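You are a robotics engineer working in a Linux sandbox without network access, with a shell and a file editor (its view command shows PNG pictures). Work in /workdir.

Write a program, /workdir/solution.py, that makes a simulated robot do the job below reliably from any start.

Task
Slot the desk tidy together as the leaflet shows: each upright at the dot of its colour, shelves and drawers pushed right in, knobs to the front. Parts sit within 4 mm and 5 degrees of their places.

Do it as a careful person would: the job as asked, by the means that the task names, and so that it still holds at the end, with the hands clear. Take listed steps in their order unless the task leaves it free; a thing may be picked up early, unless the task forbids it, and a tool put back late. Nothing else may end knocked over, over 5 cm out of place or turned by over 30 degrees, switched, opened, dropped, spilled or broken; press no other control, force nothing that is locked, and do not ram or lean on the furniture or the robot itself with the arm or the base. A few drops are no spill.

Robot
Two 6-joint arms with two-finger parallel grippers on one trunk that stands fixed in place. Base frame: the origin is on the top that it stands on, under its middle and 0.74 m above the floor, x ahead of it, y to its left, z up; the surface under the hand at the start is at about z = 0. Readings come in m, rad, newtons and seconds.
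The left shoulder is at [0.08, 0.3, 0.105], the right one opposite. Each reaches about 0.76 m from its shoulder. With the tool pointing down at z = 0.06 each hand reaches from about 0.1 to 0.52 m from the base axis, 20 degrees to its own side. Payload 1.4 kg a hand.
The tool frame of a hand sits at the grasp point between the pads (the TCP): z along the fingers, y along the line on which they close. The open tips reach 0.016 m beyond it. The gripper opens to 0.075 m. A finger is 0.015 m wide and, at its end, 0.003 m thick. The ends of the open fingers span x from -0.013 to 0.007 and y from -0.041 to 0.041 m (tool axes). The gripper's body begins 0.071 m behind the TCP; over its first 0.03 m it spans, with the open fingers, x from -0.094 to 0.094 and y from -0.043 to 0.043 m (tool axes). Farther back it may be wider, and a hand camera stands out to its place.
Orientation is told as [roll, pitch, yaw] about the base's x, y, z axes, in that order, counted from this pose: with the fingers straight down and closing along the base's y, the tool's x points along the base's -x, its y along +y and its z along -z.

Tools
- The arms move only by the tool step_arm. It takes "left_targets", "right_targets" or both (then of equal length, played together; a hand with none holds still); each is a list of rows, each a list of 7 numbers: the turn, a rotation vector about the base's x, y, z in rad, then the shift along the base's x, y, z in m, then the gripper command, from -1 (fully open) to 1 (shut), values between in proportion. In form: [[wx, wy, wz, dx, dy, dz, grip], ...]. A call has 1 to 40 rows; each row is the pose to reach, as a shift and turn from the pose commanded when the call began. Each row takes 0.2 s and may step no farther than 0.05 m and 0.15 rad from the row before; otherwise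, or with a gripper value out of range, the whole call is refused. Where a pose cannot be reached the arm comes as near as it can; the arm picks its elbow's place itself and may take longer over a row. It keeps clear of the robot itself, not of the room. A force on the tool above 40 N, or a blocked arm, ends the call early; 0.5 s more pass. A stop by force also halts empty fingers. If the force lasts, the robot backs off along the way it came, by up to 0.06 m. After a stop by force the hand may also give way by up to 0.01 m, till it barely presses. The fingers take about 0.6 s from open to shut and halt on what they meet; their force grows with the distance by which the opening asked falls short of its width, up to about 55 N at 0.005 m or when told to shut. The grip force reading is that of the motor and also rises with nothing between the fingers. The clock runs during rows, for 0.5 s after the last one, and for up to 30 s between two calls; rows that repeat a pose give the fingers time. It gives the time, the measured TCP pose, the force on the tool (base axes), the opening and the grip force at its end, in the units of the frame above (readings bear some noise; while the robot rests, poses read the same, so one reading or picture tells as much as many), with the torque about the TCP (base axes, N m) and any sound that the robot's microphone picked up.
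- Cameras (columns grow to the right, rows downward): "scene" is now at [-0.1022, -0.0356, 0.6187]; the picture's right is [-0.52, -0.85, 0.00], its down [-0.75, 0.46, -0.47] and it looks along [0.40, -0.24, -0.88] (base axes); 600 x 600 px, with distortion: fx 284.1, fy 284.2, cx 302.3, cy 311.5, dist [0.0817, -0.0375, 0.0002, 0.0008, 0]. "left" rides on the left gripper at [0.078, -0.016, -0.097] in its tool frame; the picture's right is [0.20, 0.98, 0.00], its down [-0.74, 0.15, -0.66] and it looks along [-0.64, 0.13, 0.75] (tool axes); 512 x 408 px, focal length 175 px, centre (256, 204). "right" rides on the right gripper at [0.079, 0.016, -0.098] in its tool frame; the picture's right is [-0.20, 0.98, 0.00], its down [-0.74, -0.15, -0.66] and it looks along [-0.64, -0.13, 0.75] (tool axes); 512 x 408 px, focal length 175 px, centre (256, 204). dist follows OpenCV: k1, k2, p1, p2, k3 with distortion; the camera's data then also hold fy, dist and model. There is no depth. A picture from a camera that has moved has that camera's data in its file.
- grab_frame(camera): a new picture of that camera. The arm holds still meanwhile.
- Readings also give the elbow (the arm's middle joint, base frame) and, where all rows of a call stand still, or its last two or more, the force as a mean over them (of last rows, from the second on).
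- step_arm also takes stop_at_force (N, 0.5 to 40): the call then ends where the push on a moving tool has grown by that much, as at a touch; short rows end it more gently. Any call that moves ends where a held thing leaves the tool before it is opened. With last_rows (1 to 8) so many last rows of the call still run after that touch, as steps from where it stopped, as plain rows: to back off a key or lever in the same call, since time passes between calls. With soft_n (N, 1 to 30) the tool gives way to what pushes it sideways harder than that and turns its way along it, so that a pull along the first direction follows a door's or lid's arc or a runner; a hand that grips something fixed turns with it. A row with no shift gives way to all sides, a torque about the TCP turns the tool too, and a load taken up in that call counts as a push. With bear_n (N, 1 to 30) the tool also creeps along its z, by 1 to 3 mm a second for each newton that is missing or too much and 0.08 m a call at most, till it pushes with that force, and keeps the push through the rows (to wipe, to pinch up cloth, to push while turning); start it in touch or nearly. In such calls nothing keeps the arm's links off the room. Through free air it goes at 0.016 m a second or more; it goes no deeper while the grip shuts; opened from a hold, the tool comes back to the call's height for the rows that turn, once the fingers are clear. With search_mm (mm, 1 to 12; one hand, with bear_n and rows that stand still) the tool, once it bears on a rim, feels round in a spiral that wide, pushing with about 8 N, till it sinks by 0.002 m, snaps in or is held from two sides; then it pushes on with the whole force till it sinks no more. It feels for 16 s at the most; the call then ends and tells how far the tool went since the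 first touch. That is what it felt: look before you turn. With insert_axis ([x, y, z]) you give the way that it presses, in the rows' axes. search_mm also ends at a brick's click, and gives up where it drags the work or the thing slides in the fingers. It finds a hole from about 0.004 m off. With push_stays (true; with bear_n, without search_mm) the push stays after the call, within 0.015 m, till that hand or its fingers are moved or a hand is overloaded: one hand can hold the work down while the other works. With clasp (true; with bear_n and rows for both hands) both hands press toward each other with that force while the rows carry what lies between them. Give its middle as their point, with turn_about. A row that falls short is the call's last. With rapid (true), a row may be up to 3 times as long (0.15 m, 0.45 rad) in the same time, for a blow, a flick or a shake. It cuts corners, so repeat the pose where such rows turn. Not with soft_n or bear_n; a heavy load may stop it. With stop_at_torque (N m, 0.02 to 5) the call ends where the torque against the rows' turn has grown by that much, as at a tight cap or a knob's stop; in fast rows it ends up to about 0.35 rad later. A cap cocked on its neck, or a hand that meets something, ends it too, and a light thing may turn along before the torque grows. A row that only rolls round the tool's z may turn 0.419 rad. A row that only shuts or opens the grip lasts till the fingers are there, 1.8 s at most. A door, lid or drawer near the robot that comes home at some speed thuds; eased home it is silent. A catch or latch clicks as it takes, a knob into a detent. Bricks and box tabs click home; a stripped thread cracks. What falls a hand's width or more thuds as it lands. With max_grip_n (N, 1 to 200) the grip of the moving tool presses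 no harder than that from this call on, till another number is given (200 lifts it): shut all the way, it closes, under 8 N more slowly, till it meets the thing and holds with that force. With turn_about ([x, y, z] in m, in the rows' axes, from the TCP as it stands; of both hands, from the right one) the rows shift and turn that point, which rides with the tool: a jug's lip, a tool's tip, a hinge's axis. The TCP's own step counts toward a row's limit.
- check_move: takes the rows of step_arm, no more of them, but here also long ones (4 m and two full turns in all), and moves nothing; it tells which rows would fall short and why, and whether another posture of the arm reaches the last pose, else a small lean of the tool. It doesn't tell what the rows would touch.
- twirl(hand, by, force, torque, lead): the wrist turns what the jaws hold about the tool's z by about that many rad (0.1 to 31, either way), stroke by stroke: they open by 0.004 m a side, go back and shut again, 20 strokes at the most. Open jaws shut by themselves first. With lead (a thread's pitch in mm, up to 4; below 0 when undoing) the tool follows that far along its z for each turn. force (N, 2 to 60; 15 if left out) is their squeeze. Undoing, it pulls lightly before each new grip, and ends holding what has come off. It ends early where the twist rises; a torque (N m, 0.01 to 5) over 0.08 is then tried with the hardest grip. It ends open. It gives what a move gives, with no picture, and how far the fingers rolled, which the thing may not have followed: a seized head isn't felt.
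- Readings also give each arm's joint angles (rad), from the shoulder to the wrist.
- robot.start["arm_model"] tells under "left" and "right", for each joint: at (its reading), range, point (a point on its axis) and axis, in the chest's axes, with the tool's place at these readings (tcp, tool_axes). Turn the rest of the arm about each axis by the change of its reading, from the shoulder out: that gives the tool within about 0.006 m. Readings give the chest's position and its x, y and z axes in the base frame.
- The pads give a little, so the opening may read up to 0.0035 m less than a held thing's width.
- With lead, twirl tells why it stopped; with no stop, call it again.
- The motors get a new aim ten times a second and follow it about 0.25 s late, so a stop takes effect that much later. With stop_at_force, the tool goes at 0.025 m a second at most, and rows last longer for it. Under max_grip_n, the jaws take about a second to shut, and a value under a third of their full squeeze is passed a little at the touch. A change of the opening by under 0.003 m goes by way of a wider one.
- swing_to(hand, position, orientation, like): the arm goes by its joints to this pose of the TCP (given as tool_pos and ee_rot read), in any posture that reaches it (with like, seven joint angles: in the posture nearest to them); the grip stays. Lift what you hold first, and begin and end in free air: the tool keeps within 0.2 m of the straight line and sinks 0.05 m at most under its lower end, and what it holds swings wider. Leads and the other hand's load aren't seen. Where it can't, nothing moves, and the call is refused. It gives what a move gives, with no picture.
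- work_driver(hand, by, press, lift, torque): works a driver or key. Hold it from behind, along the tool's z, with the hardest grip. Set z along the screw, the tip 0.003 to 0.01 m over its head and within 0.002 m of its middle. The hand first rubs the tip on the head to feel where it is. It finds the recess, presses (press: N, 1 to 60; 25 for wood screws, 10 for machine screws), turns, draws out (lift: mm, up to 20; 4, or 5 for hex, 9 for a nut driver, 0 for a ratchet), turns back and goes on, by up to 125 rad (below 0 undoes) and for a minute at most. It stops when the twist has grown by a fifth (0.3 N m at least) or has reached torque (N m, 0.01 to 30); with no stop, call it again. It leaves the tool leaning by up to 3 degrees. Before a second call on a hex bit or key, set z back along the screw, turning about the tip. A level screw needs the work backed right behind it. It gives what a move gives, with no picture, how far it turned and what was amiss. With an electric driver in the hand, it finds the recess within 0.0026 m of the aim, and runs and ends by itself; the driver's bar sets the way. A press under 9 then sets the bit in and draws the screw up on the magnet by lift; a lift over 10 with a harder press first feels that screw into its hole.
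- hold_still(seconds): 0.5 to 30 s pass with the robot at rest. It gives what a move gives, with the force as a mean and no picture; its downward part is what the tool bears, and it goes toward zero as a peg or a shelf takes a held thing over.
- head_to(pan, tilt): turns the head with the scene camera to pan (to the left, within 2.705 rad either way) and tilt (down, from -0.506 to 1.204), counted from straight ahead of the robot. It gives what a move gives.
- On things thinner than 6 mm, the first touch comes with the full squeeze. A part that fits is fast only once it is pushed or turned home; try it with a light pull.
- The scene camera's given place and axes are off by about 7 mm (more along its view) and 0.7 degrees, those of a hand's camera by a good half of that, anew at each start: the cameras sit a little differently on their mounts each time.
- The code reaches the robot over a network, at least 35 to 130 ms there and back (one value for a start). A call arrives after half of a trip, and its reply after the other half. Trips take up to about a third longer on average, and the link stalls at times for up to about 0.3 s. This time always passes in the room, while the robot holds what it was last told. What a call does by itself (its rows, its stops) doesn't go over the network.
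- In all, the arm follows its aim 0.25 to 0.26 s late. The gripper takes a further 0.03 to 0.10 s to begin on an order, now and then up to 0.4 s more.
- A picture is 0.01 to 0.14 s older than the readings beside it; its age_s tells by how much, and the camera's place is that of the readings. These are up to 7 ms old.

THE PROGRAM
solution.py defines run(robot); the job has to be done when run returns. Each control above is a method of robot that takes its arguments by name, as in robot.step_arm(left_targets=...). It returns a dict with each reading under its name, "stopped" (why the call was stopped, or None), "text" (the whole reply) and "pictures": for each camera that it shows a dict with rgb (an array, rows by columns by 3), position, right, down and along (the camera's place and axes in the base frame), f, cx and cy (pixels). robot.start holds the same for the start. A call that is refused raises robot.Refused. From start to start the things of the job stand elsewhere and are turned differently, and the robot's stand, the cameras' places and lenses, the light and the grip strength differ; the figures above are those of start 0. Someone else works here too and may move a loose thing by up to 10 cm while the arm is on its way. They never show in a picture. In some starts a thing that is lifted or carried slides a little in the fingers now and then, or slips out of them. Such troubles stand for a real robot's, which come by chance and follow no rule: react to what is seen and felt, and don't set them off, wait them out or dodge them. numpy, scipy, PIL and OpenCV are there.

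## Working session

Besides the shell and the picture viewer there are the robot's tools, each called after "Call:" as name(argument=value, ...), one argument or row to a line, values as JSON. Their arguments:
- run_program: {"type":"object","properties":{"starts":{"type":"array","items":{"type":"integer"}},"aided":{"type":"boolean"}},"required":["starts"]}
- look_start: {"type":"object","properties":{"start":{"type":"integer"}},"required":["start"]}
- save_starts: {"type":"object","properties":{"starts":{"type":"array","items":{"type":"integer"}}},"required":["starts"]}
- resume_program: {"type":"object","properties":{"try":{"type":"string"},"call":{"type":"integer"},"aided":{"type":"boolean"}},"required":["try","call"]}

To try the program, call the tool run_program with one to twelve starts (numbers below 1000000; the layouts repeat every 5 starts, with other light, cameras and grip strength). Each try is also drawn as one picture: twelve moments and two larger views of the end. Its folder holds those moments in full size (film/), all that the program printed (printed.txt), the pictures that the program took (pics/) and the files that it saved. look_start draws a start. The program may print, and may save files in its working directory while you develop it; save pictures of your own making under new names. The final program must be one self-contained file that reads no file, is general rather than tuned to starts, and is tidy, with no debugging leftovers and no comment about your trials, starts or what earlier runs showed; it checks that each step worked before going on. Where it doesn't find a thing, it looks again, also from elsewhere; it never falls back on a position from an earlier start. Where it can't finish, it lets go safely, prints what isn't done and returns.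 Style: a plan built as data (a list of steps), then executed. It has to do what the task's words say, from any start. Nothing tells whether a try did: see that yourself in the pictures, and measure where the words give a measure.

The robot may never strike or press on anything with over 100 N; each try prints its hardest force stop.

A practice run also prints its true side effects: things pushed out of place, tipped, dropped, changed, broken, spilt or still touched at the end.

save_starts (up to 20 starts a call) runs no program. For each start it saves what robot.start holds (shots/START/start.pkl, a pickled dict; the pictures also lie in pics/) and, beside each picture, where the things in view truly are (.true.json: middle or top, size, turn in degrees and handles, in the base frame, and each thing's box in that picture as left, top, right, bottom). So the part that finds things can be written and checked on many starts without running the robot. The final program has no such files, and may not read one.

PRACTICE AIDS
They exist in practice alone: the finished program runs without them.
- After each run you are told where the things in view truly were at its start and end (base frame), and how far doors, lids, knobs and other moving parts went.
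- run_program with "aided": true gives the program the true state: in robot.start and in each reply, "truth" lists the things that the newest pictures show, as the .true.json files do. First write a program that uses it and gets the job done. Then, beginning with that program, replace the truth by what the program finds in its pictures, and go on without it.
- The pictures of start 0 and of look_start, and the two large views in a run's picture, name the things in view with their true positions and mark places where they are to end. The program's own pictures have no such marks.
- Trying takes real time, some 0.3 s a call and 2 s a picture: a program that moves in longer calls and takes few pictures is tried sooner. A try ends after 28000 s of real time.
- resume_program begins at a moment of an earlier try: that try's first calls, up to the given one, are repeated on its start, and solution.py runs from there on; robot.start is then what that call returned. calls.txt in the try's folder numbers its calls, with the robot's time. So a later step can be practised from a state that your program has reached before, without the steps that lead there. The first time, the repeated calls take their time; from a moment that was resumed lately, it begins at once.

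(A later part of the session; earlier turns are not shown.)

```bash
cd /workdir && wc -l src/*.py dev/*.py && cat src/a_geom.py src/b_shape.py src/c_parts.py
```

```text
   104 src/a_geom.py
   194 src/b_shape.py
    93 src/c_parts.py
   286 src/d_vision.py
    83 src/e_kin.py
   169 src/f_room.py
   188 src/g_arm.py
   266 src/h_bench.py
    56 src/i_survey.py
    85 src/j_kinds.py
   222 src/k_choose.py
    93 src/l_handle.py
   175 src/m_tuck.py
    32 src/n_run.py
     9 dev/dry.py
    82 dev/e1.py
   102 dev/e2.py
    10 dev/e3.py
    15 dev/e4.py
     5 dev/ed.py
    35 dev/kin0.py
    43 dev/lib.py
    26 dev/m1.py
    10 dev/m10.py
    17 dev/m11.py
    23 dev/m12.py
    33 dev/m13.py
     8 dev/m14.py
     8 dev/m15.py
    18 dev/m16.py
    17 dev/m17.py
     8 dev/m18.py
     8 dev/m19.py
    14 dev/m2.py
     8 dev/m20.py
     7 dev/m21.py
    24 dev/m22.py
    16 dev/m3.py
    23 dev/m4.py
    12 dev/m5.py
     9 dev/m6.py
    19 dev/m7.py
     8 dev/m8.py
     9 dev/m9.py
    19 dev/mont.py
    42 dev/p1.py
    57 dev/prelude.py
    55 dev/stub.py
    13 dev/t1.py
    16 dev/t2.py
    43 dev/t3.py
    21 dev/t4.py
    14 dev/t5.py
    27 dev/t6.py
    13 dev/t7.py
    70 dev/t8.py
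    16 dev/t9.py
     7 dev/tr.py
     7 dev/v1.py
    31 dev/x1.py
    28 dev/x2.py
    30 dev/x3.py
    28 dev/x4.py
    50 dev/xbase.py
    40 dev/zoom.py
  3299 total
from contextlib import contextmanager
from dataclasses import dataclass
from functools import cache, cached_property, partial
from itertools import cycle, islice, permutations, product

import cv2
import numpy as np
from scipy.spatial import ConvexHull
from scipy.spatial.transform import Rotation

MM = 0.001
DEG = np.pi / 180
HANDS = ("left", "right")
X, Y, Z = np.eye(3)


# ---------------------------------------------------------------- poses

def turn(vector):
    """Rotation matrix of a rotation vector."""
    return cv2.Rodrigues(np.array(vector, float))[0]


def turn_vector(matrix):
    """Rotation vector of a rotation matrix."""
    return Rotation.from_matrix(matrix[:3, :3]).as_rotvec()


def frame(rotation=None, origin=(0, 0, 0)):
    pose = np.eye(4)
    if rotation is not None:
        pose[:3, :3] = rotation
    pose[:3, 3] = origin
    return pose


def shift(x=0.0, y=0.0, z=0.0):
    return frame(None, (x, y, z))


def spin(x=0.0, y=0.0, z=0.0):
    return frame(turn((x, y, z)))


def inverse(pose):
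    return frame(pose[:3, :3].T, -pose[:3, :3].T @ pose[:3, 3])


def apply(pose, points):
    return np.asarray(points) @ pose[:3, :3].T + pose[:3, 3]


def twist_pose(twist):
    """Pose of six numbers: shift, then rotation vector."""
    return frame(turn(twist[3:]), twist[:3])


def pose_twist(pose):
    return np.r_[pose[:3, 3], turn_vector(pose)]


def at(x=0.0, y=0.0, z=0.0):
    """A shift given in mm."""
    return shift(x * MM, y * MM, z * MM)


def on_table(x, y, yaw):
    return frame(turn((0, 0, yaw)), (x, y, 0))


def heading(pose):
    return np.arctan2(pose[1, 0], pose[0, 0])


def flattened(pose):
    return on_table(*pose[:2, 3], heading(pose))


def apart(first, last):
    """How far two poses are from each other, with a turn counted as the way of a point 0.1 m out."""
    return norm(last[:3, 3] - first[:3, 3]) + 0.1 * norm(turn_vector(inverse(first) @ last))


def between(first, last, share):
    """The pose a share of the way along the straight line from first to last."""
    rotation = turn(share * turn_vector(last[:3, :3] @ first[:3, :3].T)) @ first[:3, :3]
    return frame(rotation, first[:3, 3] + share * (last[:3, 3] - first[:3, 3]))


def grid(*axes):
    """All combinations of the values of some axes, one to a row."""
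    return np.stack(np.meshgrid(*axes, indexing="ij"), axis=-1).reshape(-1, len(axes))


def norm(vectors):
    return np.linalg.norm(vectors, axis=-1)


def cross(a, b):
    return np.stack([a[..., 1] * b[..., 2] - a[..., 2] * b[..., 1],
                     a[..., 2] * b[..., 0] - a[..., 0] * b[..., 2],
                     a[..., 0] * b[..., 1] - a[..., 1] * b[..., 0]], axis=-1)


# ---------------------------------------------------------------- solid models

PAINTS = {
    "white": (200, 200, 198), "table": (132, 97, 67), "pine": (170, 142, 98), "board": (83, 130, 160),
    "red": (192, 80, 77), "yellow": (205, 172, 77), "green": (82, 146, 94), "blue": (70, 100, 166),
    "pink": (185, 114, 128), "mint": (116, 160, 120), "purple": (130, 110, 162)}
PAINT_INDEX = {name: index for index, name in enumerate(PAINTS)}
PAINT_RGB = np.array(list(PAINTS.values()), float)


class Prism:
    """An outline (mm) drawn out along one axis; the outline's coordinates are the other two axes."""

    def __init__(self, outline, axis, low, high, paint="white"):
        outline = np.array(outline, float) * MM
        following = np.roll(outline, -1, axis=0)
        if np.sum(outline[:, 0] * following[:, 1] - outline[:, 1] * following[:, 0]) < 0:
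            outline = outline[::-1]
        self.corner = outline
        self.side = np.roll(outline, -1, axis=0) - outline
        self.outward = self.side[:, ::-1] * (1, -1) / norm(self.side)[:, None]
        self.axis, self.plane = axis, [k for k in range(3) if k != axis]
        self.low, self.high = sorted((low * MM, high * MM))
        self.paint = PAINT_INDEX[paint]
        self.bounds = np.array([self.lift(outline.min(0), self.low), self.lift(outline.max(0), self.high)])

    def lift(self, flat, level):
        points = np.zeros(np.shape(flat)[:-1] + (3,))
        points[..., self.plane] = flat
        points[..., self.axis] = level
        return points

    def encloses(self, flat):
        above = flat[:, 1:] - self.corner[:, 1]
        spans = (above < 0) != (above < self.side[:, 1])
        edge = self.corner[:, 0] + above * self.side[:, 0] / (self.side[:, 1] + 1e-12)
        return np.sum(spans & (flat[:, :1] < edge), axis=1) % 2 == 1

    def contains(self, points):
        level = points[:, self.axis]
        return (level > self.low) & (level < self.high) & self.encloses(points[:, self.plane])

    def cast(self, eye, rays):
        """Ray parameter of the first hit (inf for none) and the normal there."""
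        reach, normal = np.full(len(rays), np.inf), np.zeros((len(rays), 3))
        slabs = (self.bounds[:, None] - eye) / (rays + 1e-12)
        near = np.flatnonzero(np.maximum(slabs.min(0).max(1), 0) <= slabs.max(0).min(1))
        if len(near) == 0:
            return reach, normal
        flat, rise, start = rays[near][:, self.plane], rays[near, self.axis] + 1e-12, eye[self.plane]
        facing = flat @ self.outward.T
        t = np.sum((self.corner - start) * self.outward, axis=1) / np.minimum(facing, -1e-12)
        along = (t * (flat @ self.side.T) + np.sum((start - self.corner) * self.side, axis=1))
        level = eye[self.axis] + t * rise[:, None]
        t[(facing >= 0) | (t < 0) | (along < 0) | (along > np.sum(self.side ** 2, axis=1))
          | (level < self.low) | (level > self.high)] = np.inf
        wall = t.min(1)
        cap = (np.where(rise > 0, self.low, self.high) - eye[self.axis]) / rise
        cap[(cap < 0) | ~self.encloses(start + cap[:, None] * flat)] = np.inf
        reach[near] = np.minimum(wall, cap)
        normal[near] = np.where((cap < wall)[:, None], self.lift(0 * flat, -np.sign(rise)),
                                self.lift(self.outward[t.argmin(1)], 0))
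        return reach, normal

    def edges(self):
        for level in (self.low, self.high):
            yield from zip(self.lift(self.corner, level), self.lift(self.corner + self.side, level))
        sharp = self.corner[np.sum(self.outward * np.roll(self.outward, 1, axis=0), axis=1) < 0.8]
        yield from zip(self.lift(sharp, self.low), self.lift(sharp, self.high))


def rectangle(u0, u1, v0, v1):
    return [(u0, v0), (u1, v0), (u1, v1), (u0, v1)]


def circle(u, v, radius, sides=12):
    angle = (np.arange(sides) + 0.5) * 2 * np.pi / sides
    radius = radius * 2 / (1 + np.cos(np.pi / sides))
    return np.c_[u + radius * np.cos(angle), v + radius * np.sin(angle)]


def mirrored(half):
    """A whole outline from its right half."""
    return list(half) + [(-u, v) for u, v in reversed(half) if u]


def band(outline, axis, low, high):
    """The piece of an outline that lies between two levels of one coordinate."""
    outline = list(np.array(outline, float))
    for level, sign in ((low, 1), (high, -1)):
        kept = []
        for first, last in zip(outline, outline[1:] + outline[:1]):
            a, b = sign * (first[axis] - level), sign * (last[axis] - level)
            kept += [first] * int(a >= 0) + ([first + (last - first) * a / (a - b)] if a * b < 0 else [])
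        outline = kept
    return outline


def block(x0, x1, y0, y1, z0, z1, paint="white"):
    return Prism(rectangle(x0, x1, y0, y1), 2, z0, z1, paint)


def spot(outline, axis, level, paint):
    return Prism(outline, axis, level - 0.03, level + 0.03, paint)


class Hull:
    """The convex wrapping of some corners."""

    def __init__(self, corners):
        wrap = ConvexHull(corners)
        self.corners, self.facets = corners[wrap.vertices], corners[wrap.simplices]
        self.planes = np.unique(wrap.equations.round(5), axis=0)
        self.bounds = np.array([corners.min(0), corners.max(0)])

    def distance(self, points):
        return (points @ self.planes[:, :3].T + self.planes[:, 3]).max(-1)

    @cache
    def dots(self, spacing):
        """The corners, and points strewn over the surface."""
        share = np.array([(i, j, 24 - i - j) for i in range(25) for j in range(25 - i)]) / 24
        points = np.r_[self.corners, (share @ self.facets).reshape(-1, 3)]
        first = np.unique(np.floor(points / spacing + 0.37), axis=0, return_index=True)[1]
        return points[np.union1d(first, np.arange(len(self.corners)))]


class Shape:
    """Prisms and thin painted marks on them, with points strung along all their real edges."""

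    SPACING = 2.5 * MM

    def __init__(self, solids, marks=()):
        self.solids, self.prisms = list(solids), list(solids) + list(marks)
        points, tangents = self.string(edge for solid in self.solids for edge in solid.edges())
        real = self.is_crease(points, tangents)
        points, tangents = points[real], tangents[real]
        for mark in marks:
            level = (mark.low + mark.high) / 2
            rim = self.string(zip(mark.lift(mark.corner, level), mark.lift(mark.corner + mark.side, level)))
            points, tangents = np.r_[points, rim[0]], np.r_[tangents, rim[1]]
        unique = np.sort(np.unique(np.round(points / (0.6 * MM)), axis=0, return_index=True)[1])
        self.points, self.tangents = points[unique], tangents[unique]
        self.hull = Hull(np.concatenate([solid.lift(solid.corner, level) for solid in self.solids
                                         for level in (solid.low, solid.high)]))
        self.bounds, self.middle = self.hull.bounds, self.hull.bounds.mean(0)

    def string(self, edges):
        points, tangents = [], []
        for first, last in edges:
            length = norm(last - first)
            count = max(1, round(length / self.SPACING))
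            points.append(first + np.outer((np.arange(count) + 0.5) / count, last - first))
            tangents.append(np.tile((last - first) / length, (count, 1)))
        return np.concatenate(points), np.concatenate(tangents)

    def contains(self, points):
        return np.any([solid.contains(points) for solid in self.solids], axis=0)

    def is_crease(self, points, tangents):
        first = cross(tangents, np.array([0.36, 0.48, 0.8]))
        first /= norm(first)[:, None]
        second = cross(tangents, first)
        filled = sum(self.contains(points + 0.1 * MM * (np.cos(angle) * first + np.sin(angle) * second))
                     .astype(int) for angle in (np.arange(12) + 0.3) * np.pi / 6)
        return (filled > 0) & (filled < 12) & (filled != 6)


class Wires(Shape):
    """Bare lines (mm) that hide nothing."""

    def __init__(self, lines):
        lines = [np.array(line, float) * MM for line in lines]
        self.points, self.tangents = self.string(edge for line in lines for edge in zip(line, line[1:]))
        self.prisms, self.bounds = [], np.zeros((2, 3))


def cast(bodies, eye, rays):
    """First hits of rays on (shape, pose) pairs: ray parameter, normal, paint and the body's index."""
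    reach, normal = np.full(len(rays), np.inf), np.zeros((len(rays), 3))
    paint, owner = np.full(len(rays), -1), np.full(len(rays), -1)
    for index, (shape, pose) in enumerate(bodies):
        local_eye, local = apply(inverse(pose), eye), rays @ pose[:3, :3]
        slabs = (shape.bounds[:, None] + [[[-MM]], [[MM]]] - local_eye) / (local + 1e-12)
        near = np.flatnonzero(np.maximum(slabs.min(0).max(1), 0) <= slabs.max(0).min(1))
        for prism in shape.prisms if len(near) else ():
            t, n = prism.cast(local_eye, local[near])
            closer = t < reach[near]
            hit = near[closer]
            reach[hit], normal[hit] = t[closer], n[closer] @ pose[:3, :3].T
            paint[hit], owner[hit] = prism.paint, index
    return reach, normal, paint, owner


# ---------------------------------------------------------------- the kit, in mm
# Each part's own frame is turned as it stands in the tidy: x to the right, y to the back, z up.

SLOT_X = {"red": -96.5, "yellow": -36.5, "green": 36.5, "blue": 96.5}
SHELF_LEVELS = (57.5, 102.0)
PANEL_Y, RAIL_Y, BOARD_Y = -39.3, 25.0, 45.3


def base_shape():
    edges = [-111] + [x + side for x in SLOT_X.values() for side in (-4.75, 4.75)] + [111]
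    solids = [block(-105, 105, -50, 50, 0, 5), block(-111, 111, -58, -36.2, 0, 20),
              block(-111, 111, 30.2, 42.1, 0, 20), block(-111, 111, 48.6, 58, 0, 20),
              block(-111, -80.2, 42.1, 48.6, 0, 20), block(80.2, 111, 42.1, 48.6, 0, 20)]
    solids += [block(left, right, -36.2, 30.2, 0, 20) for left, right in zip(edges[::2], edges[1::2])]
    return Shape(solids, [spot(circle(x, -52.6, 4.3), 2, 20, colour) for colour, x in SLOT_X.items()])


def upright_shape(colour, left, right):
    """left and right tell the grooves of each face: "panel", or the number of shelves."""
    profile = [(-36, 7), (-35, 6), (29, 6), (30, 7), (30, 20), (42, 20), (42, 148), (28.3, 148), (28.3, 134), (21.7, 134),
               (21.7, 148), (0, 148), (-16, 142.5), (-48, 117), (-48, 20), (-36, 20)]
    solids = [Prism(profile, 0, -1.5, 1.5)]
    for side, grooves in ((-1, left), (1, right)):
        if grooves == "panel":
            axis, cuts = 0, [PANEL_Y - 3.3, PANEL_Y + 3.3]
        else:
            axis, cuts = 1, [level + rise for level in SHELF_LEVELS[:grooves] for rise in (0, 6.6)]
        cuts = [-200] + cuts + [200]
        solids += [Prism(band(profile, axis, low, high), 0, 1.5 * side, 4.5 * side)
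                   for low, high in zip(cuts[::2], cuts[1::2])]
    marks = [spot(circle(3, 130, 8.5), 0, side, colour) for side in (-4.5, 4.5)]
    return Shape(solids, marks + [spot(rectangle(-3.8, 3.8, 0.5, 18), 2, 148, colour)])


def board_shape():
    return Shape([Prism(mirrored([(80, 6), (80, 20), (101, 20), (101, 124)]), 1, -3, 3, "board")])


def rail_shape():
    notch = [(-7.2, 0), (-4.8, 5), (-4.8, 14), (4.8, 14), (4.8, 5), (7.2, 0)]
    outline = [(SLOT_X[colour] + x, z) for colour in ("green", "blue") for x, z in notch]
    outline += [(111, 0), (111, 34), (105, 40)]
    outline += [(26 * np.cos(a), 41 + 26 * np.sin(a)) for a in np.linspace(-0.04, 1.4, 6)]
    return Shape([Prism(mirrored(outline), 1, -3, 3)])


def panel_shape():
    outline = mirrored([(33, 0), (35, 2), (35, 74), (16, 74), (13.5, 68), (7.5, 63.3), (0, 62)])
    return Shape([Prism(outline, 1, -3, 3)], [spot(circle(0, 35, 20, 16), 1, -3, "yellow")])


def shelf_shape():
    return Shape([Prism(mirrored([(26.5, -45), (28.5, -43), (28.5, 43), (26.5, 45)]), 2, 0, 6)])


def drawer_shape(paint):
    solids = [block(-24.5, 24.5, -44, 44, 0, 3, paint), Prism(circle(0, 18, 6.5, 10), 1, -56, -51),
              Prism(circle(0, 18, 3.5, 8), 1, -51, -44)]
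    for side in (-1, 1):
        solids += [block(*sorted((21.5 * side, 24.5 * side)), -44, 44, 0, 35, paint),
                   block(-24.5, 24.5, *sorted((41 * side, 44 * side)), 0, 35, paint)]
    return Shape(solids)


def rest_shape():
    return Shape([block(-125, 125, y - 5, y + 5, 0, 14, "pine") for y in (-22, 22)])


# ---------------------------------------------------------------- the gripper, in mm in the tool's frame

def finger_lines(hand, opening):
    """The edges of the two fingers that stand out in the hand's own camera."""
    lines = []
    for near, (bend, top) in ((True, ((25.2, -53.8), -61.5)), (False, ((22.9, -48.5), -68))):
        outer = [(5.9, 2.7, 15), (5.9, 7.5, -11.7), (5.9, *bend), (5.9, bend[0], top)]
        outer += [(-24, bend[0], top)] * near
        side = -1 if near == (hand == "left") else 1
        lines += [[(x, side * (y + opening / MM / 2), z) for x, y, z in line]
                  for line in (outer, [(-5.3, -0.5, 14.9), (-48.4, 2.1, -32.2)])]
    return lines


def gripper_lumps(opening):
    """Corners of convex lumps that together cover the fingers and the gripper's body."""
    cuts = [(-6, 0, 3, 16), (-30, 1, 7.6, -12), (-66, 3, 25, -50), (-90, 4, 25.5, -68)]
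    lumps = []
    for side in (-1, 1):
        rings = [[(x, side * (y + opening / MM / 2), z) for x in (6, back) for y in (inner, outer)]
                 for back, inner, outer, z in cuts]
        lumps += [lower + upper for lower, upper in zip(rings, rings[1:])]
    lumps.append([(x, y, z) for x in (6, -94) for y in (-48, 48) for z in (-63, -100)])
    lumps.append([(x, y, z) for x in (-14, -74) for y in (-30, 30) for z in (-100, -165)])
    return np.array(lumps) * MM
```

```bash
cd /workdir && cat src/g_arm.py src/h_bench.py
```

```text
# ---------------------------------------------------------------- moving an arm

FRICTION = np.array([6, 14, 14, 12.5, 11.5, 11.5]) * 1e-3
STIFFNESS = np.array([80, 80, 80, 10, 10, 10.0])
WIDEST = 0.075


class Trouble(Exception):
    """A step cannot go on as it was meant to."""


class Arm:
    """One arm, steered by its true joint angles: the readings plus offsets that the pictures teach.

    aim is the command, less the arm's sag. way tells in which direction each joint last moved, and band
    by how much its command has to lead it against its friction.
    """

    def __init__(self, robot, hand):
        self.robot, self.hand, self.link = robot, hand, Linkage(hand)
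        self.offsets = np.zeros(6)
        self.take(robot.start)
        self.aim, self.way, self.band = self.reading, np.zeros(6), FRICTION.copy()
        self.width = self.opening
        self.given_mount = inverse(self.pose) @ View(robot.start["pictures"][hand]).read
        self.mount, self.calibrated = self.given_mount, False

    def take(self, reply):
        rotation = Rotation.from_euler("xyz", reply[self.hand + "_ee_rot"]).as_matrix() @ TOOL_DOWN
        self.reading = self.link.joints(frame(rotation, reply[self.hand + "_tool_pos"]))
        self.opening = reply[self.hand + "_opening"]
        self.force = np.array(reply[self.hand + "_contact_force"])
        self.reply = reply

    @property
    def joints(self):
        return self.reading + self.offsets

    @property
    def pose(self):
        return self.link.pose(self.joints)

    @property
    def camera(self):
        return self.pose @ self.mount

    @property
    def twists(self):
        return self.link.twists(self.joints) * DEG

    def correct(self, amounts):
        self.offsets = self.offsets + amounts * DEG

    def send(self, commands):
        """Plays rows of joint angles; tells whether they all ran."""
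        commands = list(np.clip(np.array(commands) - self.offsets, JOINT_RANGE[0] + 0.005, JOINT_RANGE[1] - 0.005))
        while commands:
            rows = [self.aim]
            while commands and len(rows) <= 40:
                step = pose_twist(inverse(self.link.pose(rows[-1])) @ self.link.pose(commands[0]))
                size = max(norm(step[:3]) / 0.042, norm(step[3:]) / 0.13)
                rows.append(commands.pop(0) if size <= 1 else rows[-1] + (commands[0] - rows[-1]) / np.ceil(size))
            start, *poses = self.link.pose(np.array(rows))
            grip = np.clip(1 - 2 * self.width / WIDEST, -1, 1)
            targets = [[*turn_vector(pose @ inverse(start)), *(pose - start)[:3, 3], grip] for pose in poses]
            self.take(self.robot.step_arm(**{self.hand + "_targets": np.array(targets).tolist()}))
            self.aim = rows[-1]
            trace(self)
            if self.reply["stopped"] or "out of reach" in self.reply["text"]:
                self.aim, self.way = self.reading, np.zeros(6)
            if self.reply["stopped"]:
                return False
        return True

    def follow(self, path, slack=1.2e-3):
        """Goes along rows of joint angles, leading each joint by what its friction swallows."""
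        commands, before = [], self.joints
        for joints in path:
            onward = (joints - before) * self.way > 0
            moving = onward | (np.abs(joints - before) > slack)
            self.way = np.where(moving, np.sign(joints - before), self.way)
            before = np.where(moving, joints, before)
            commands.append(joints + self.way * self.band)
        return self.send(commands + commands[-1:])

    def move(self, path):
        """Follows a path through free air, and learns from where the joints come to rest."""
        way, start = self.way, self.joints
        if not self.follow(path):
            raise Trouble(f"the {self.hand} arm was stopped on its way")
        if np.abs(self.joints - start).max() < 0.06:
            surplus = (self.aim - self.reading) * self.way - self.band
            self.band = np.clip(self.band + 0.12 * surplus * (way * self.way < 0), 0.6 * FRICTION, 1.5 * FRICTION)
        self.aim = np.where(self.way != 0, self.reading + self.way * self.band, self.aim)

    def solve(self, poses):
        joints = self.link.joints(np.array(poses))
        if leeway(joints).min() < -0.08:
            raise Trouble(f"the {self.hand} arm cannot reach there")
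        return joints

    def straight(self, pose, step=0.008):
        """Joint angles along the straight line to a pose."""
        start = self.pose
        twist = pose_twist(inverse(start) @ pose)
        count = 1 + int(max(norm(twist[:3]), 0.2 * norm(twist[3:])) / step)
        return self.solve([between(start, pose, (k + 1) / count) for k in range(count)])

    def glide(self, pose, step=0.008):
        self.move(self.straight(pose, step))

    def settle(self, pose, point=(0, 0, 0), tolerance=0.9 * MM):
        """In free air: goes straight to a pose and trims the joints until a point of the tool is there."""
        for _ in range(4):
            self.glide(pose)
            miss = max(norm(apply(self.pose, point) - apply(pose, point)),
                       0.12 * norm(turn_vector(inverse(pose) @ self.pose)))
            debug("  settle", (self.link.joints(pose) - self.joints) * 1000, self.way, round(miss / MM, 2))
            if miss < tolerance:
                break

    def press(self, poses, point, forces):
        """In touch: goes through poses, with the soft joints wound up to push with forces at a point of the tool."""
        path = [joints + np.r_[force, cross(apply(pose, point), force)] @ self.link.twists(joints) / STIFFNESS
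                for pose, joints, force in zip(poses, self.solve(poses), forces)]
        if not self.follow(path, np.array([1.5, 7, 7, 4, 4, 4]) * 1e-3):
            raise Trouble(f"the {self.hand} arm was stopped")

    def relax(self):
        self.way = np.zeros(6)
        self.send([self.joints] * 2)

    def set_fingers(self, width):
        if width != self.width:
            self.width = width
            self.send([self.aim + self.offsets] * 3)

    def find_fingers(self, view):
        """Learns from a picture of the open fingers where the camera truly sits."""
        view.pose = self.given_mount
        fingers = [(Wires(finger_lines(self.hand, self.opening)), np.eye(4))]
        fit = Fit(view, fingers, freedom(view.pose, (3, 3, 5), 0.3), reach=30)
        debug("fingers", self.hand, round(fit.quality, 2), tw(inverse(view.pose) @ inverse(fit.motion) @ view.pose))
        if fit.quality > 0.6:
            self.mount, self.calibrated = inverse(fit.motion) @ self.given_mount, True

    def look(self):
        view = View(self.robot.grab_frame(camera=self.hand)["pictures"][self.hand])
        self.reading = self.link.joints(view.read @ inverse(self.given_mount))
        if not self.calibrated and self.opening > 0.06:
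            self.find_fingers(view)
        view.pose = self.camera
        view.blind = view.covered(apply(self.pose, gripper_lumps(self.opening)), 1)
        return view

    def hulls(self):
        pose, places = self.link.unfold(self.joints)
        links = [rod(first, last, LINK_RADIUS) for first, last in zip(places, places[1:])]
        hand = Hull(np.r_[gripper_lumps(self.opening).reshape(-1, 3), self.mount[None, :3, 3] + (0.02, 0, 0)])
        return [(hull, np.eye(4)) for hull in [self.link.column] + links] + [(hand, pose)]


class Head:
    """The scene camera, with what the pictures teach about how it sits."""

    def __init__(self, robot, arms):
        self.robot, self.arms = robot, arms
        self.read, self.fix = np.eye(4), np.eye(4)

    @property
    def camera(self):
        return self.read @ self.fix

    @property
    def twists(self):
        return freedom(self.camera, 1, 1)

    def correct(self, amounts):
        self.fix = self.fix @ twist_pose(amounts * np.repeat((MM, DEG), 3))

    def look(self):
        view = View(self.robot.grab_frame(camera="scene")["pictures"]["scene"])
        self.read = view.read
        view.pose = self.camera
        view.blind = view.covered([apply(pose, hull.corners) for arm in self.arms for hull, pose in arm.hulls()], 4)
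        return view


# ---------------------------------------------------------------- what is known of the table

PARKED = np.array([-0.4, -1.0, 1.9, 0.67, 1.57, 0.0])
SHELVES = ("shelf 1", "shelf 2", "shelf 3")
STANDING = ("base", "long holder", "short holder", "shelf rest", "pink drawer", "mint drawer", "purple drawer")
SURE, LIKELY = 0.72, 0.44


def grip_pose(point, facing, lean):
    """A tool pose at a point (mm): camera facing that way round z, fingers leaning the same way (degrees)."""
    return at(*point) @ spin(z=facing * DEG) @ spin(y=-lean * DEG) @ frame(TOOL_DOWN)


def hand_room(arm, poses):
    """For many tool poses: the joints' leeway, or less where the hand comes near the trunk or the arm's column."""
    joints = arm.link.joints(poses)
    places = arm.link.unfold(np.nan_to_num(joints))[1]
    points = np.stack([places[..., 2, :], places[..., 3, :], (poses @ arm.mount)[..., :3, 3], poses[..., :3, 3]], axis=-2)
    trunk = np.hypot(points[..., 0] + 0.22 * np.maximum(points[..., 2] - 0.04, 0), points[..., 1]) - 0.04
    gaps = np.minimum(trunk, arm.link.column.distance(points)) - (LINK_RADIUS, LINK_RADIUS, CAMERA_RADIUS, 0.03)
    return np.minimum(leeway(joints), 4 * gaps.min(-1))


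def unpacked_kit():
    """All things by name, the parts sitting in their holders."""
    shapes = {"base": base_shape(), "back board": board_shape(), "panda rail": rail_shape(),
              "lemon panel": panel_shape(), "shelf rest": rest_shape(),
              "long holder": Shape([block(-125, 125, -55, 55, 0, 20, "pine")]),
              "short holder": Shape([block(-80, 80, -50, 50, 0, 20, "pine")])}
    for colour, grooves in zip(SLOT_X, ((0, 1), (1, "panel"), ("panel", 2), (2, 0))):
        shapes[colour + " upright"] = upright_shape(colour, *grooves)
    shapes.update({name: shelf_shape() for name in SHELVES})
    shapes.update({paint + " drawer": drawer_shape(paint) for paint in ("pink", "mint", "purple")})
    things = {name: Thing(name, shape) for name, shape in shapes.items()}
    for name, seat in (("lemon panel", at(0, -36, 5)), ("panda rail", at(0, 0, 5)), ("back board", at(0, 36, 0))):
        things[name].put(things["long holder"], seat)
    for colour, x in zip(SLOT_X, (-57, -19, 19, 57)):
        things[colour + " upright"].put(things["short holder"], at(x))
    for name, x in zip(SHELVES, (-88, 0, 88)):
        things[name].put(things["shelf rest"], at(x, 0, 14))
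    return things


class Doubt:
    """The joint uncertainty (mm, degrees) of the arms' offsets, the scene camera's seat and the things' places."""

    def __init__(self, spreads):
        ends = np.cumsum([len(values) for values in spreads.values()])
        self.span = {owner: np.arange(end - len(spreads[owner]), end) for owner, end in zip(spreads, ends)}
        self.matrix = np.diag(np.concatenate(list(spreads.values())) ** 2.0)

    def widen(self, owner, spreads):
        self.matrix[self.span[owner], self.span[owner]] += np.square(spreads)

    def rows(self, eye, thing):
        """How each error would move a thing in the picture of a camera, as twists."""
        rows = np.zeros((6, len(self.matrix)))
        rows[:, self.span[eye]], rows[:, self.span[thing]] = -eye.twists, thing.twists
        return rows

    def learn(self, eye, thing, twist, noise):
        """Shares out a seen misplacement among its likely causes; a surprising one means that the thing moved."""
        rows = self.rows(eye, thing)
        for spread in (0, 3, 10, 60):
            self.widen(thing, (spread, spread, spread / 2))
            expected = rows @ self.matrix @ rows.T + noise
            if twist @ np.linalg.solve(expected, twist) < 20:
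                break
        else:
            rows[:, self.span[eye]] = 0
            expected = rows @ self.matrix @ rows.T + noise
        debug("  learn", thing.name, spread, round(twist @ np.linalg.solve(expected, twist), 1))
        gain = np.linalg.solve(expected, rows @ self.matrix).T
        self.matrix = self.matrix - gain @ expected @ gain.T
        for owner, span in self.span.items():
            owner.correct(gain[span] @ twist)


class Bench:
    """The arms, the things, and the looking and travelling that every step needs."""

    def __init__(self, robot):
        self.robot = robot
        self.arms = [Arm(robot, hand) for hand in HANDS]
        self.things = unpacked_kit()
        self.base = self.things["base"]
        self.head = Head(robot, self.arms)
        self.doubt = Doubt({self.head: (6, 6, 9, 0.7, 0.7, 0.7),
                            **{arm: (0.7, 0.7, 0.7, 1.8, 1.8, 1.8) for arm in self.arms},
                            **{thing: (0, 0, 0) for thing in self.things.values()}})

    def known(self):
        return [thing for thing in self.things.values() if thing.root.seat is not None]

    def standing(self):
        return [thing for thing in self.known() if thing.carrier is None]

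    def carried(self, carrier):
        return [thing for thing in self.things.values() if thing.carrier is carrier]

    def loose(self, names):
        """Those of some parts that are not in the tidy yet."""
        return [self.things[name] for name in names if self.things[name].carrier is not self.base]

    def group(self, root, pose):
        """The bodies of a thing and of what sits in it, if it stood at a pose."""
        return [(root.shape, pose)] + [(thing.shape, pose @ thing.seat) for thing in self.carried(root)]

    def strangers(self, root):
        return [thing.body for thing in self.known() if thing.root is not root]

    def other(self, arm):
        return self.arms[1 - self.arms.index(arm)]

    def obstacles(self, but=()):
        return FIXTURES + [thing.obstacle for thing in self.known() if thing not in but]

    # ------------------------------------------------------------ travelling

    def travel(self, arm, joints):
        load = self.carried(arm)
        sweep = Sweep(arm, self.obstacles(load) + self.other(arm).hulls(), max(arm.opening, arm.width),
                      [(thing.shape, thing.seat) for thing in load])
        for margin, rounds in ((0.025, 24), (0.016, 50), (0.009, 120)):
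            corners = Route(sweep, arm.joints, joints, margin).corners(rounds)
            if corners is not None:
                break
        else:
            raise Trouble(f"there is no free way for the {arm.hand} arm")
        debug("travel", arm.hand, margin, len(corners), round(norm(np.diff(corners, axis=0) * JOINT_LEVER).sum(), 2), joints)
        path = []
        for first, last in zip(corners, corners[1:]):
            count = 4 + int(norm((last - first) * JOINT_LEVER) / 0.026)
            path += list(first + np.sin(np.linspace(0, np.pi / 2, count + 1)[1:, None]) ** 2 * (last - first))
        arm.move(path)

    def park(self, arm):
        if np.abs(arm.joints - PARKED).max() > 0.15:
            self.travel(arm, PARKED)

    def stand_back(self):
        for arm in self.arms:
            self.park(arm)

    def reach(self, arm, pose):
        """Takes a hand to a pose, or one leaned a little from it, with the other arm out of the way."""
        self.park(self.other(arm))
        self.travel(arm, arm.solve(arm.link.eased(pose)))

    # ------------------------------------------------------------ looking

    def stand(self, thing, pose, spread):
        """Takes a thing to stand at a pose, give or take some millimetres."""
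        thing.put(None, pose)
        self.doubt.widen(thing, (spread, spread, spread / 2))

    def locate(self, view, root, area):
        """The likeliest pose of a thing in an area of the table, and the share of its outline that is found there."""
        others, found = self.strangers(root), [(0.0, 0.0, np.eye(4))]
        hidden = view.blind | view.covered([apply(pose, shape.hull.corners) for shape, pose in others], 0)
        for colour, place in likely_places(view, self.group(root, np.eye(4)), hidden, area, 4):
            pixels_per_mm = MM * view.focal[0] / norm(view.pose[:3, 3] - apply(place, root.shape.middle))
            fit = Fit(view, self.group(root, place), freedom(place, (5, 5, 3), (0.7, 0.7, 5)), others,
                      round(4 + 10 * pixels_per_mm))
            if colour > 0.12 and fit.count > 30:
                found.append((fit.quality + colour, fit.quality, fit.motion @ place))
            debug("   candidate", round(colour, 2), round(fit.quality, 2), fit.count, tw(place), tw(fit.motion @ place))
        _, quality, pose = max(found, key=lambda entry: entry[0])
        debug("locate", root.name, round(quality, 2), tw(pose))
        return pose, quality

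    def find(self, eye, view, root, anywhere=False, play=1):
        """Finds a standing thing in a camera's picture and learns from that; gives the share of its outline seen.

        play is how much the camera may be bent away from its pose, counted from that of a hand in free air.
        """
        give = np.c_[freedom(view.pose, 0.7, 0.1), eye.twists * 0.2 * (eye is not self.head)] * play

        def aligned():
            rows, loose = self.doubt.rows(eye, root), freedom(root.place, (3, 3, 0), (0, 0, 1.2))
            spread = rows @ self.doubt.matrix @ rows.T + give @ give.T + loose @ loose.T
            fit = Fit(view, self.group(root, root.place), np.linalg.cholesky(spread), self.strangers(root),
                      6 if eye is self.head else 16)
            debug("find", getattr(eye, "hand", "head"), root.name, round(fit.quality, 2), fit.count, tw(inverse(root.place) @ fit.motion @ root.place))
            keep("find", view, self.group(root, root.place), self.strangers(root), fit)
            return fit

        fit = None if root.place is None else aligned()
        if fit is None or fit.quality < 0.6:
            area = TABLE if fit is None or anywhere else root.place[:2, 3] + [[-0.13], [0.13]]
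            pose, quality = self.locate(view, root, area)
            if quality > max(LIKELY, fit.quality + 0.08 if fit else 0):
                debug("PLACED", root.name, tw(pose), tw(root.place) if fit else "")
                self.stand(root, pose, 60)
                self.doubt.learn(eye, root, unscrew(pose @ inverse(root.place)), give @ give.T * 25)
                fit = aligned()
        if fit is None or fit.quality < LIKELY:
            return 0.0
        seen = inverse(view.pose) @ fit.motion @ root.place
        self.doubt.widen(root, (0.3, 0.3, 0.1))
        self.doubt.widen(eye, 0.01 if eye is self.head else 0.08)
        self.doubt.learn(eye, root, unscrew(fit.motion), (fit.doubt + give @ give.T) * (SURE / fit.quality) ** 4)
        view.pose = eye.camera
        root.seat = root.place if eye is self.head else view.pose @ seen
        debug("  offsets", getattr(eye, "offsets", 0) / DEG if eye is not self.head else tw(eye.fix), "place", tw(root.place)[[0, 1, 5]], "seen", tw(inverse(root.place) @ root.seat))
        return fit.quality

    def glance(self, anywhere=False):
        """Looks over the whole table for things that are no longer where they were."""
        view = self.head.look()
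        for root in self.standing():
            self.find(self.head, view, root, anywhere)

    def sight(self, arm, root, play=1):
        """Finds a standing thing in a new picture of a hand's camera, and gives that picture or None."""
        view = arm.look()
        return view if self.find(arm, view, root, play=play) else None

    def refit(self, view, part, pivot, *spreads):
        """Corrects a part's seat by a picture, trying wider (mm, degrees) spreads as needed; tells if it was found."""
        others, fits = [thing.body for thing in self.known() if thing is not part], []
        pixels_per_mm = MM * view.focal[0] / norm(view.pose[:3, 3] - apply(part.pose, part.shape.middle))
        for shifts, turns in spreads:
            reach = round(3 + 2 * pixels_per_mm * (np.max(shifts) + np.max(turns)))
            fits.append(Fit(view, [part.body], freedom(pivot, shifts, turns), others, reach))
            debug("  refit", part.name, round(fits[-1].quality, 2), fits[-1].count, tw(inverse(pivot) @ fits[-1].motion @ pivot))
            keep("refit", view, [part.body], others, fits[-1])
            if fits[-1].quality > SURE:
                break
        fit = fits[int(np.argmax([fit.quality - 0.04 * rank for rank, fit in enumerate(fits)]))]
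        if fit.quality > 0.35:
            part.seat = part.seat @ inverse(part.pose) @ fit.motion @ part.pose
        return fit.quality > 0.35

    def viewpoints(self, point, height):
        """Hands and free poses from which a point on the table and a thing of some height there can be seen."""
        options = []
        for arm, swing, lean, far in product(self.arms, (0, -40, 40), range(-15, 61, 15), (0.11, 0.17)):
            outward = point - arm.link.foot[:2]
            facing = np.arctan2(outward[1], outward[0]) / DEG + swing
            pose = grip_pose(np.r_[point, 0.7 * height] / MM, facing, lean) @ shift(-0.2 * height, 0, -far)
            room = hand_room(arm, pose)
            if room > 0.05 and not self.carried(arm):
                cost = 0.002 * (abs(lean - 15) + abs(swing)) + 0.5 * far + 0.3 * norm(outward)
                options.append((cost - min(room, 0.2), arm, pose))
        given = []
        for _, arm, pose in sorted(options, key=lambda option: option[0]):
            if all(apart(pose, earlier) > 0.1 for earlier in given) and \
                    Sweep(arm, self.obstacles(), arm.width).gaps(arm.solve([pose]))[0] > 0.025:
                given.append(pose)
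                yield arm, pose

    def inspect(self, root, accept=lambda view: True):
        """Looks at a standing thing from close by, from several sides if need be."""
        height = max(apply(pose, shape.hull.corners)[:, 2].max() for shape, pose in self.group(root, np.eye(4)))
        for _ in range(2):
            for arm, pose in islice(self.viewpoints(root.pose[:2, 3], height), 3):
                self.reach(arm, pose)
                view = self.sight(arm, root)
                if view and accept(view):
                    return
            self.stand_back()
            self.glance(anywhere=True)
        raise Trouble(f"the {root.name} cannot be made out")
```

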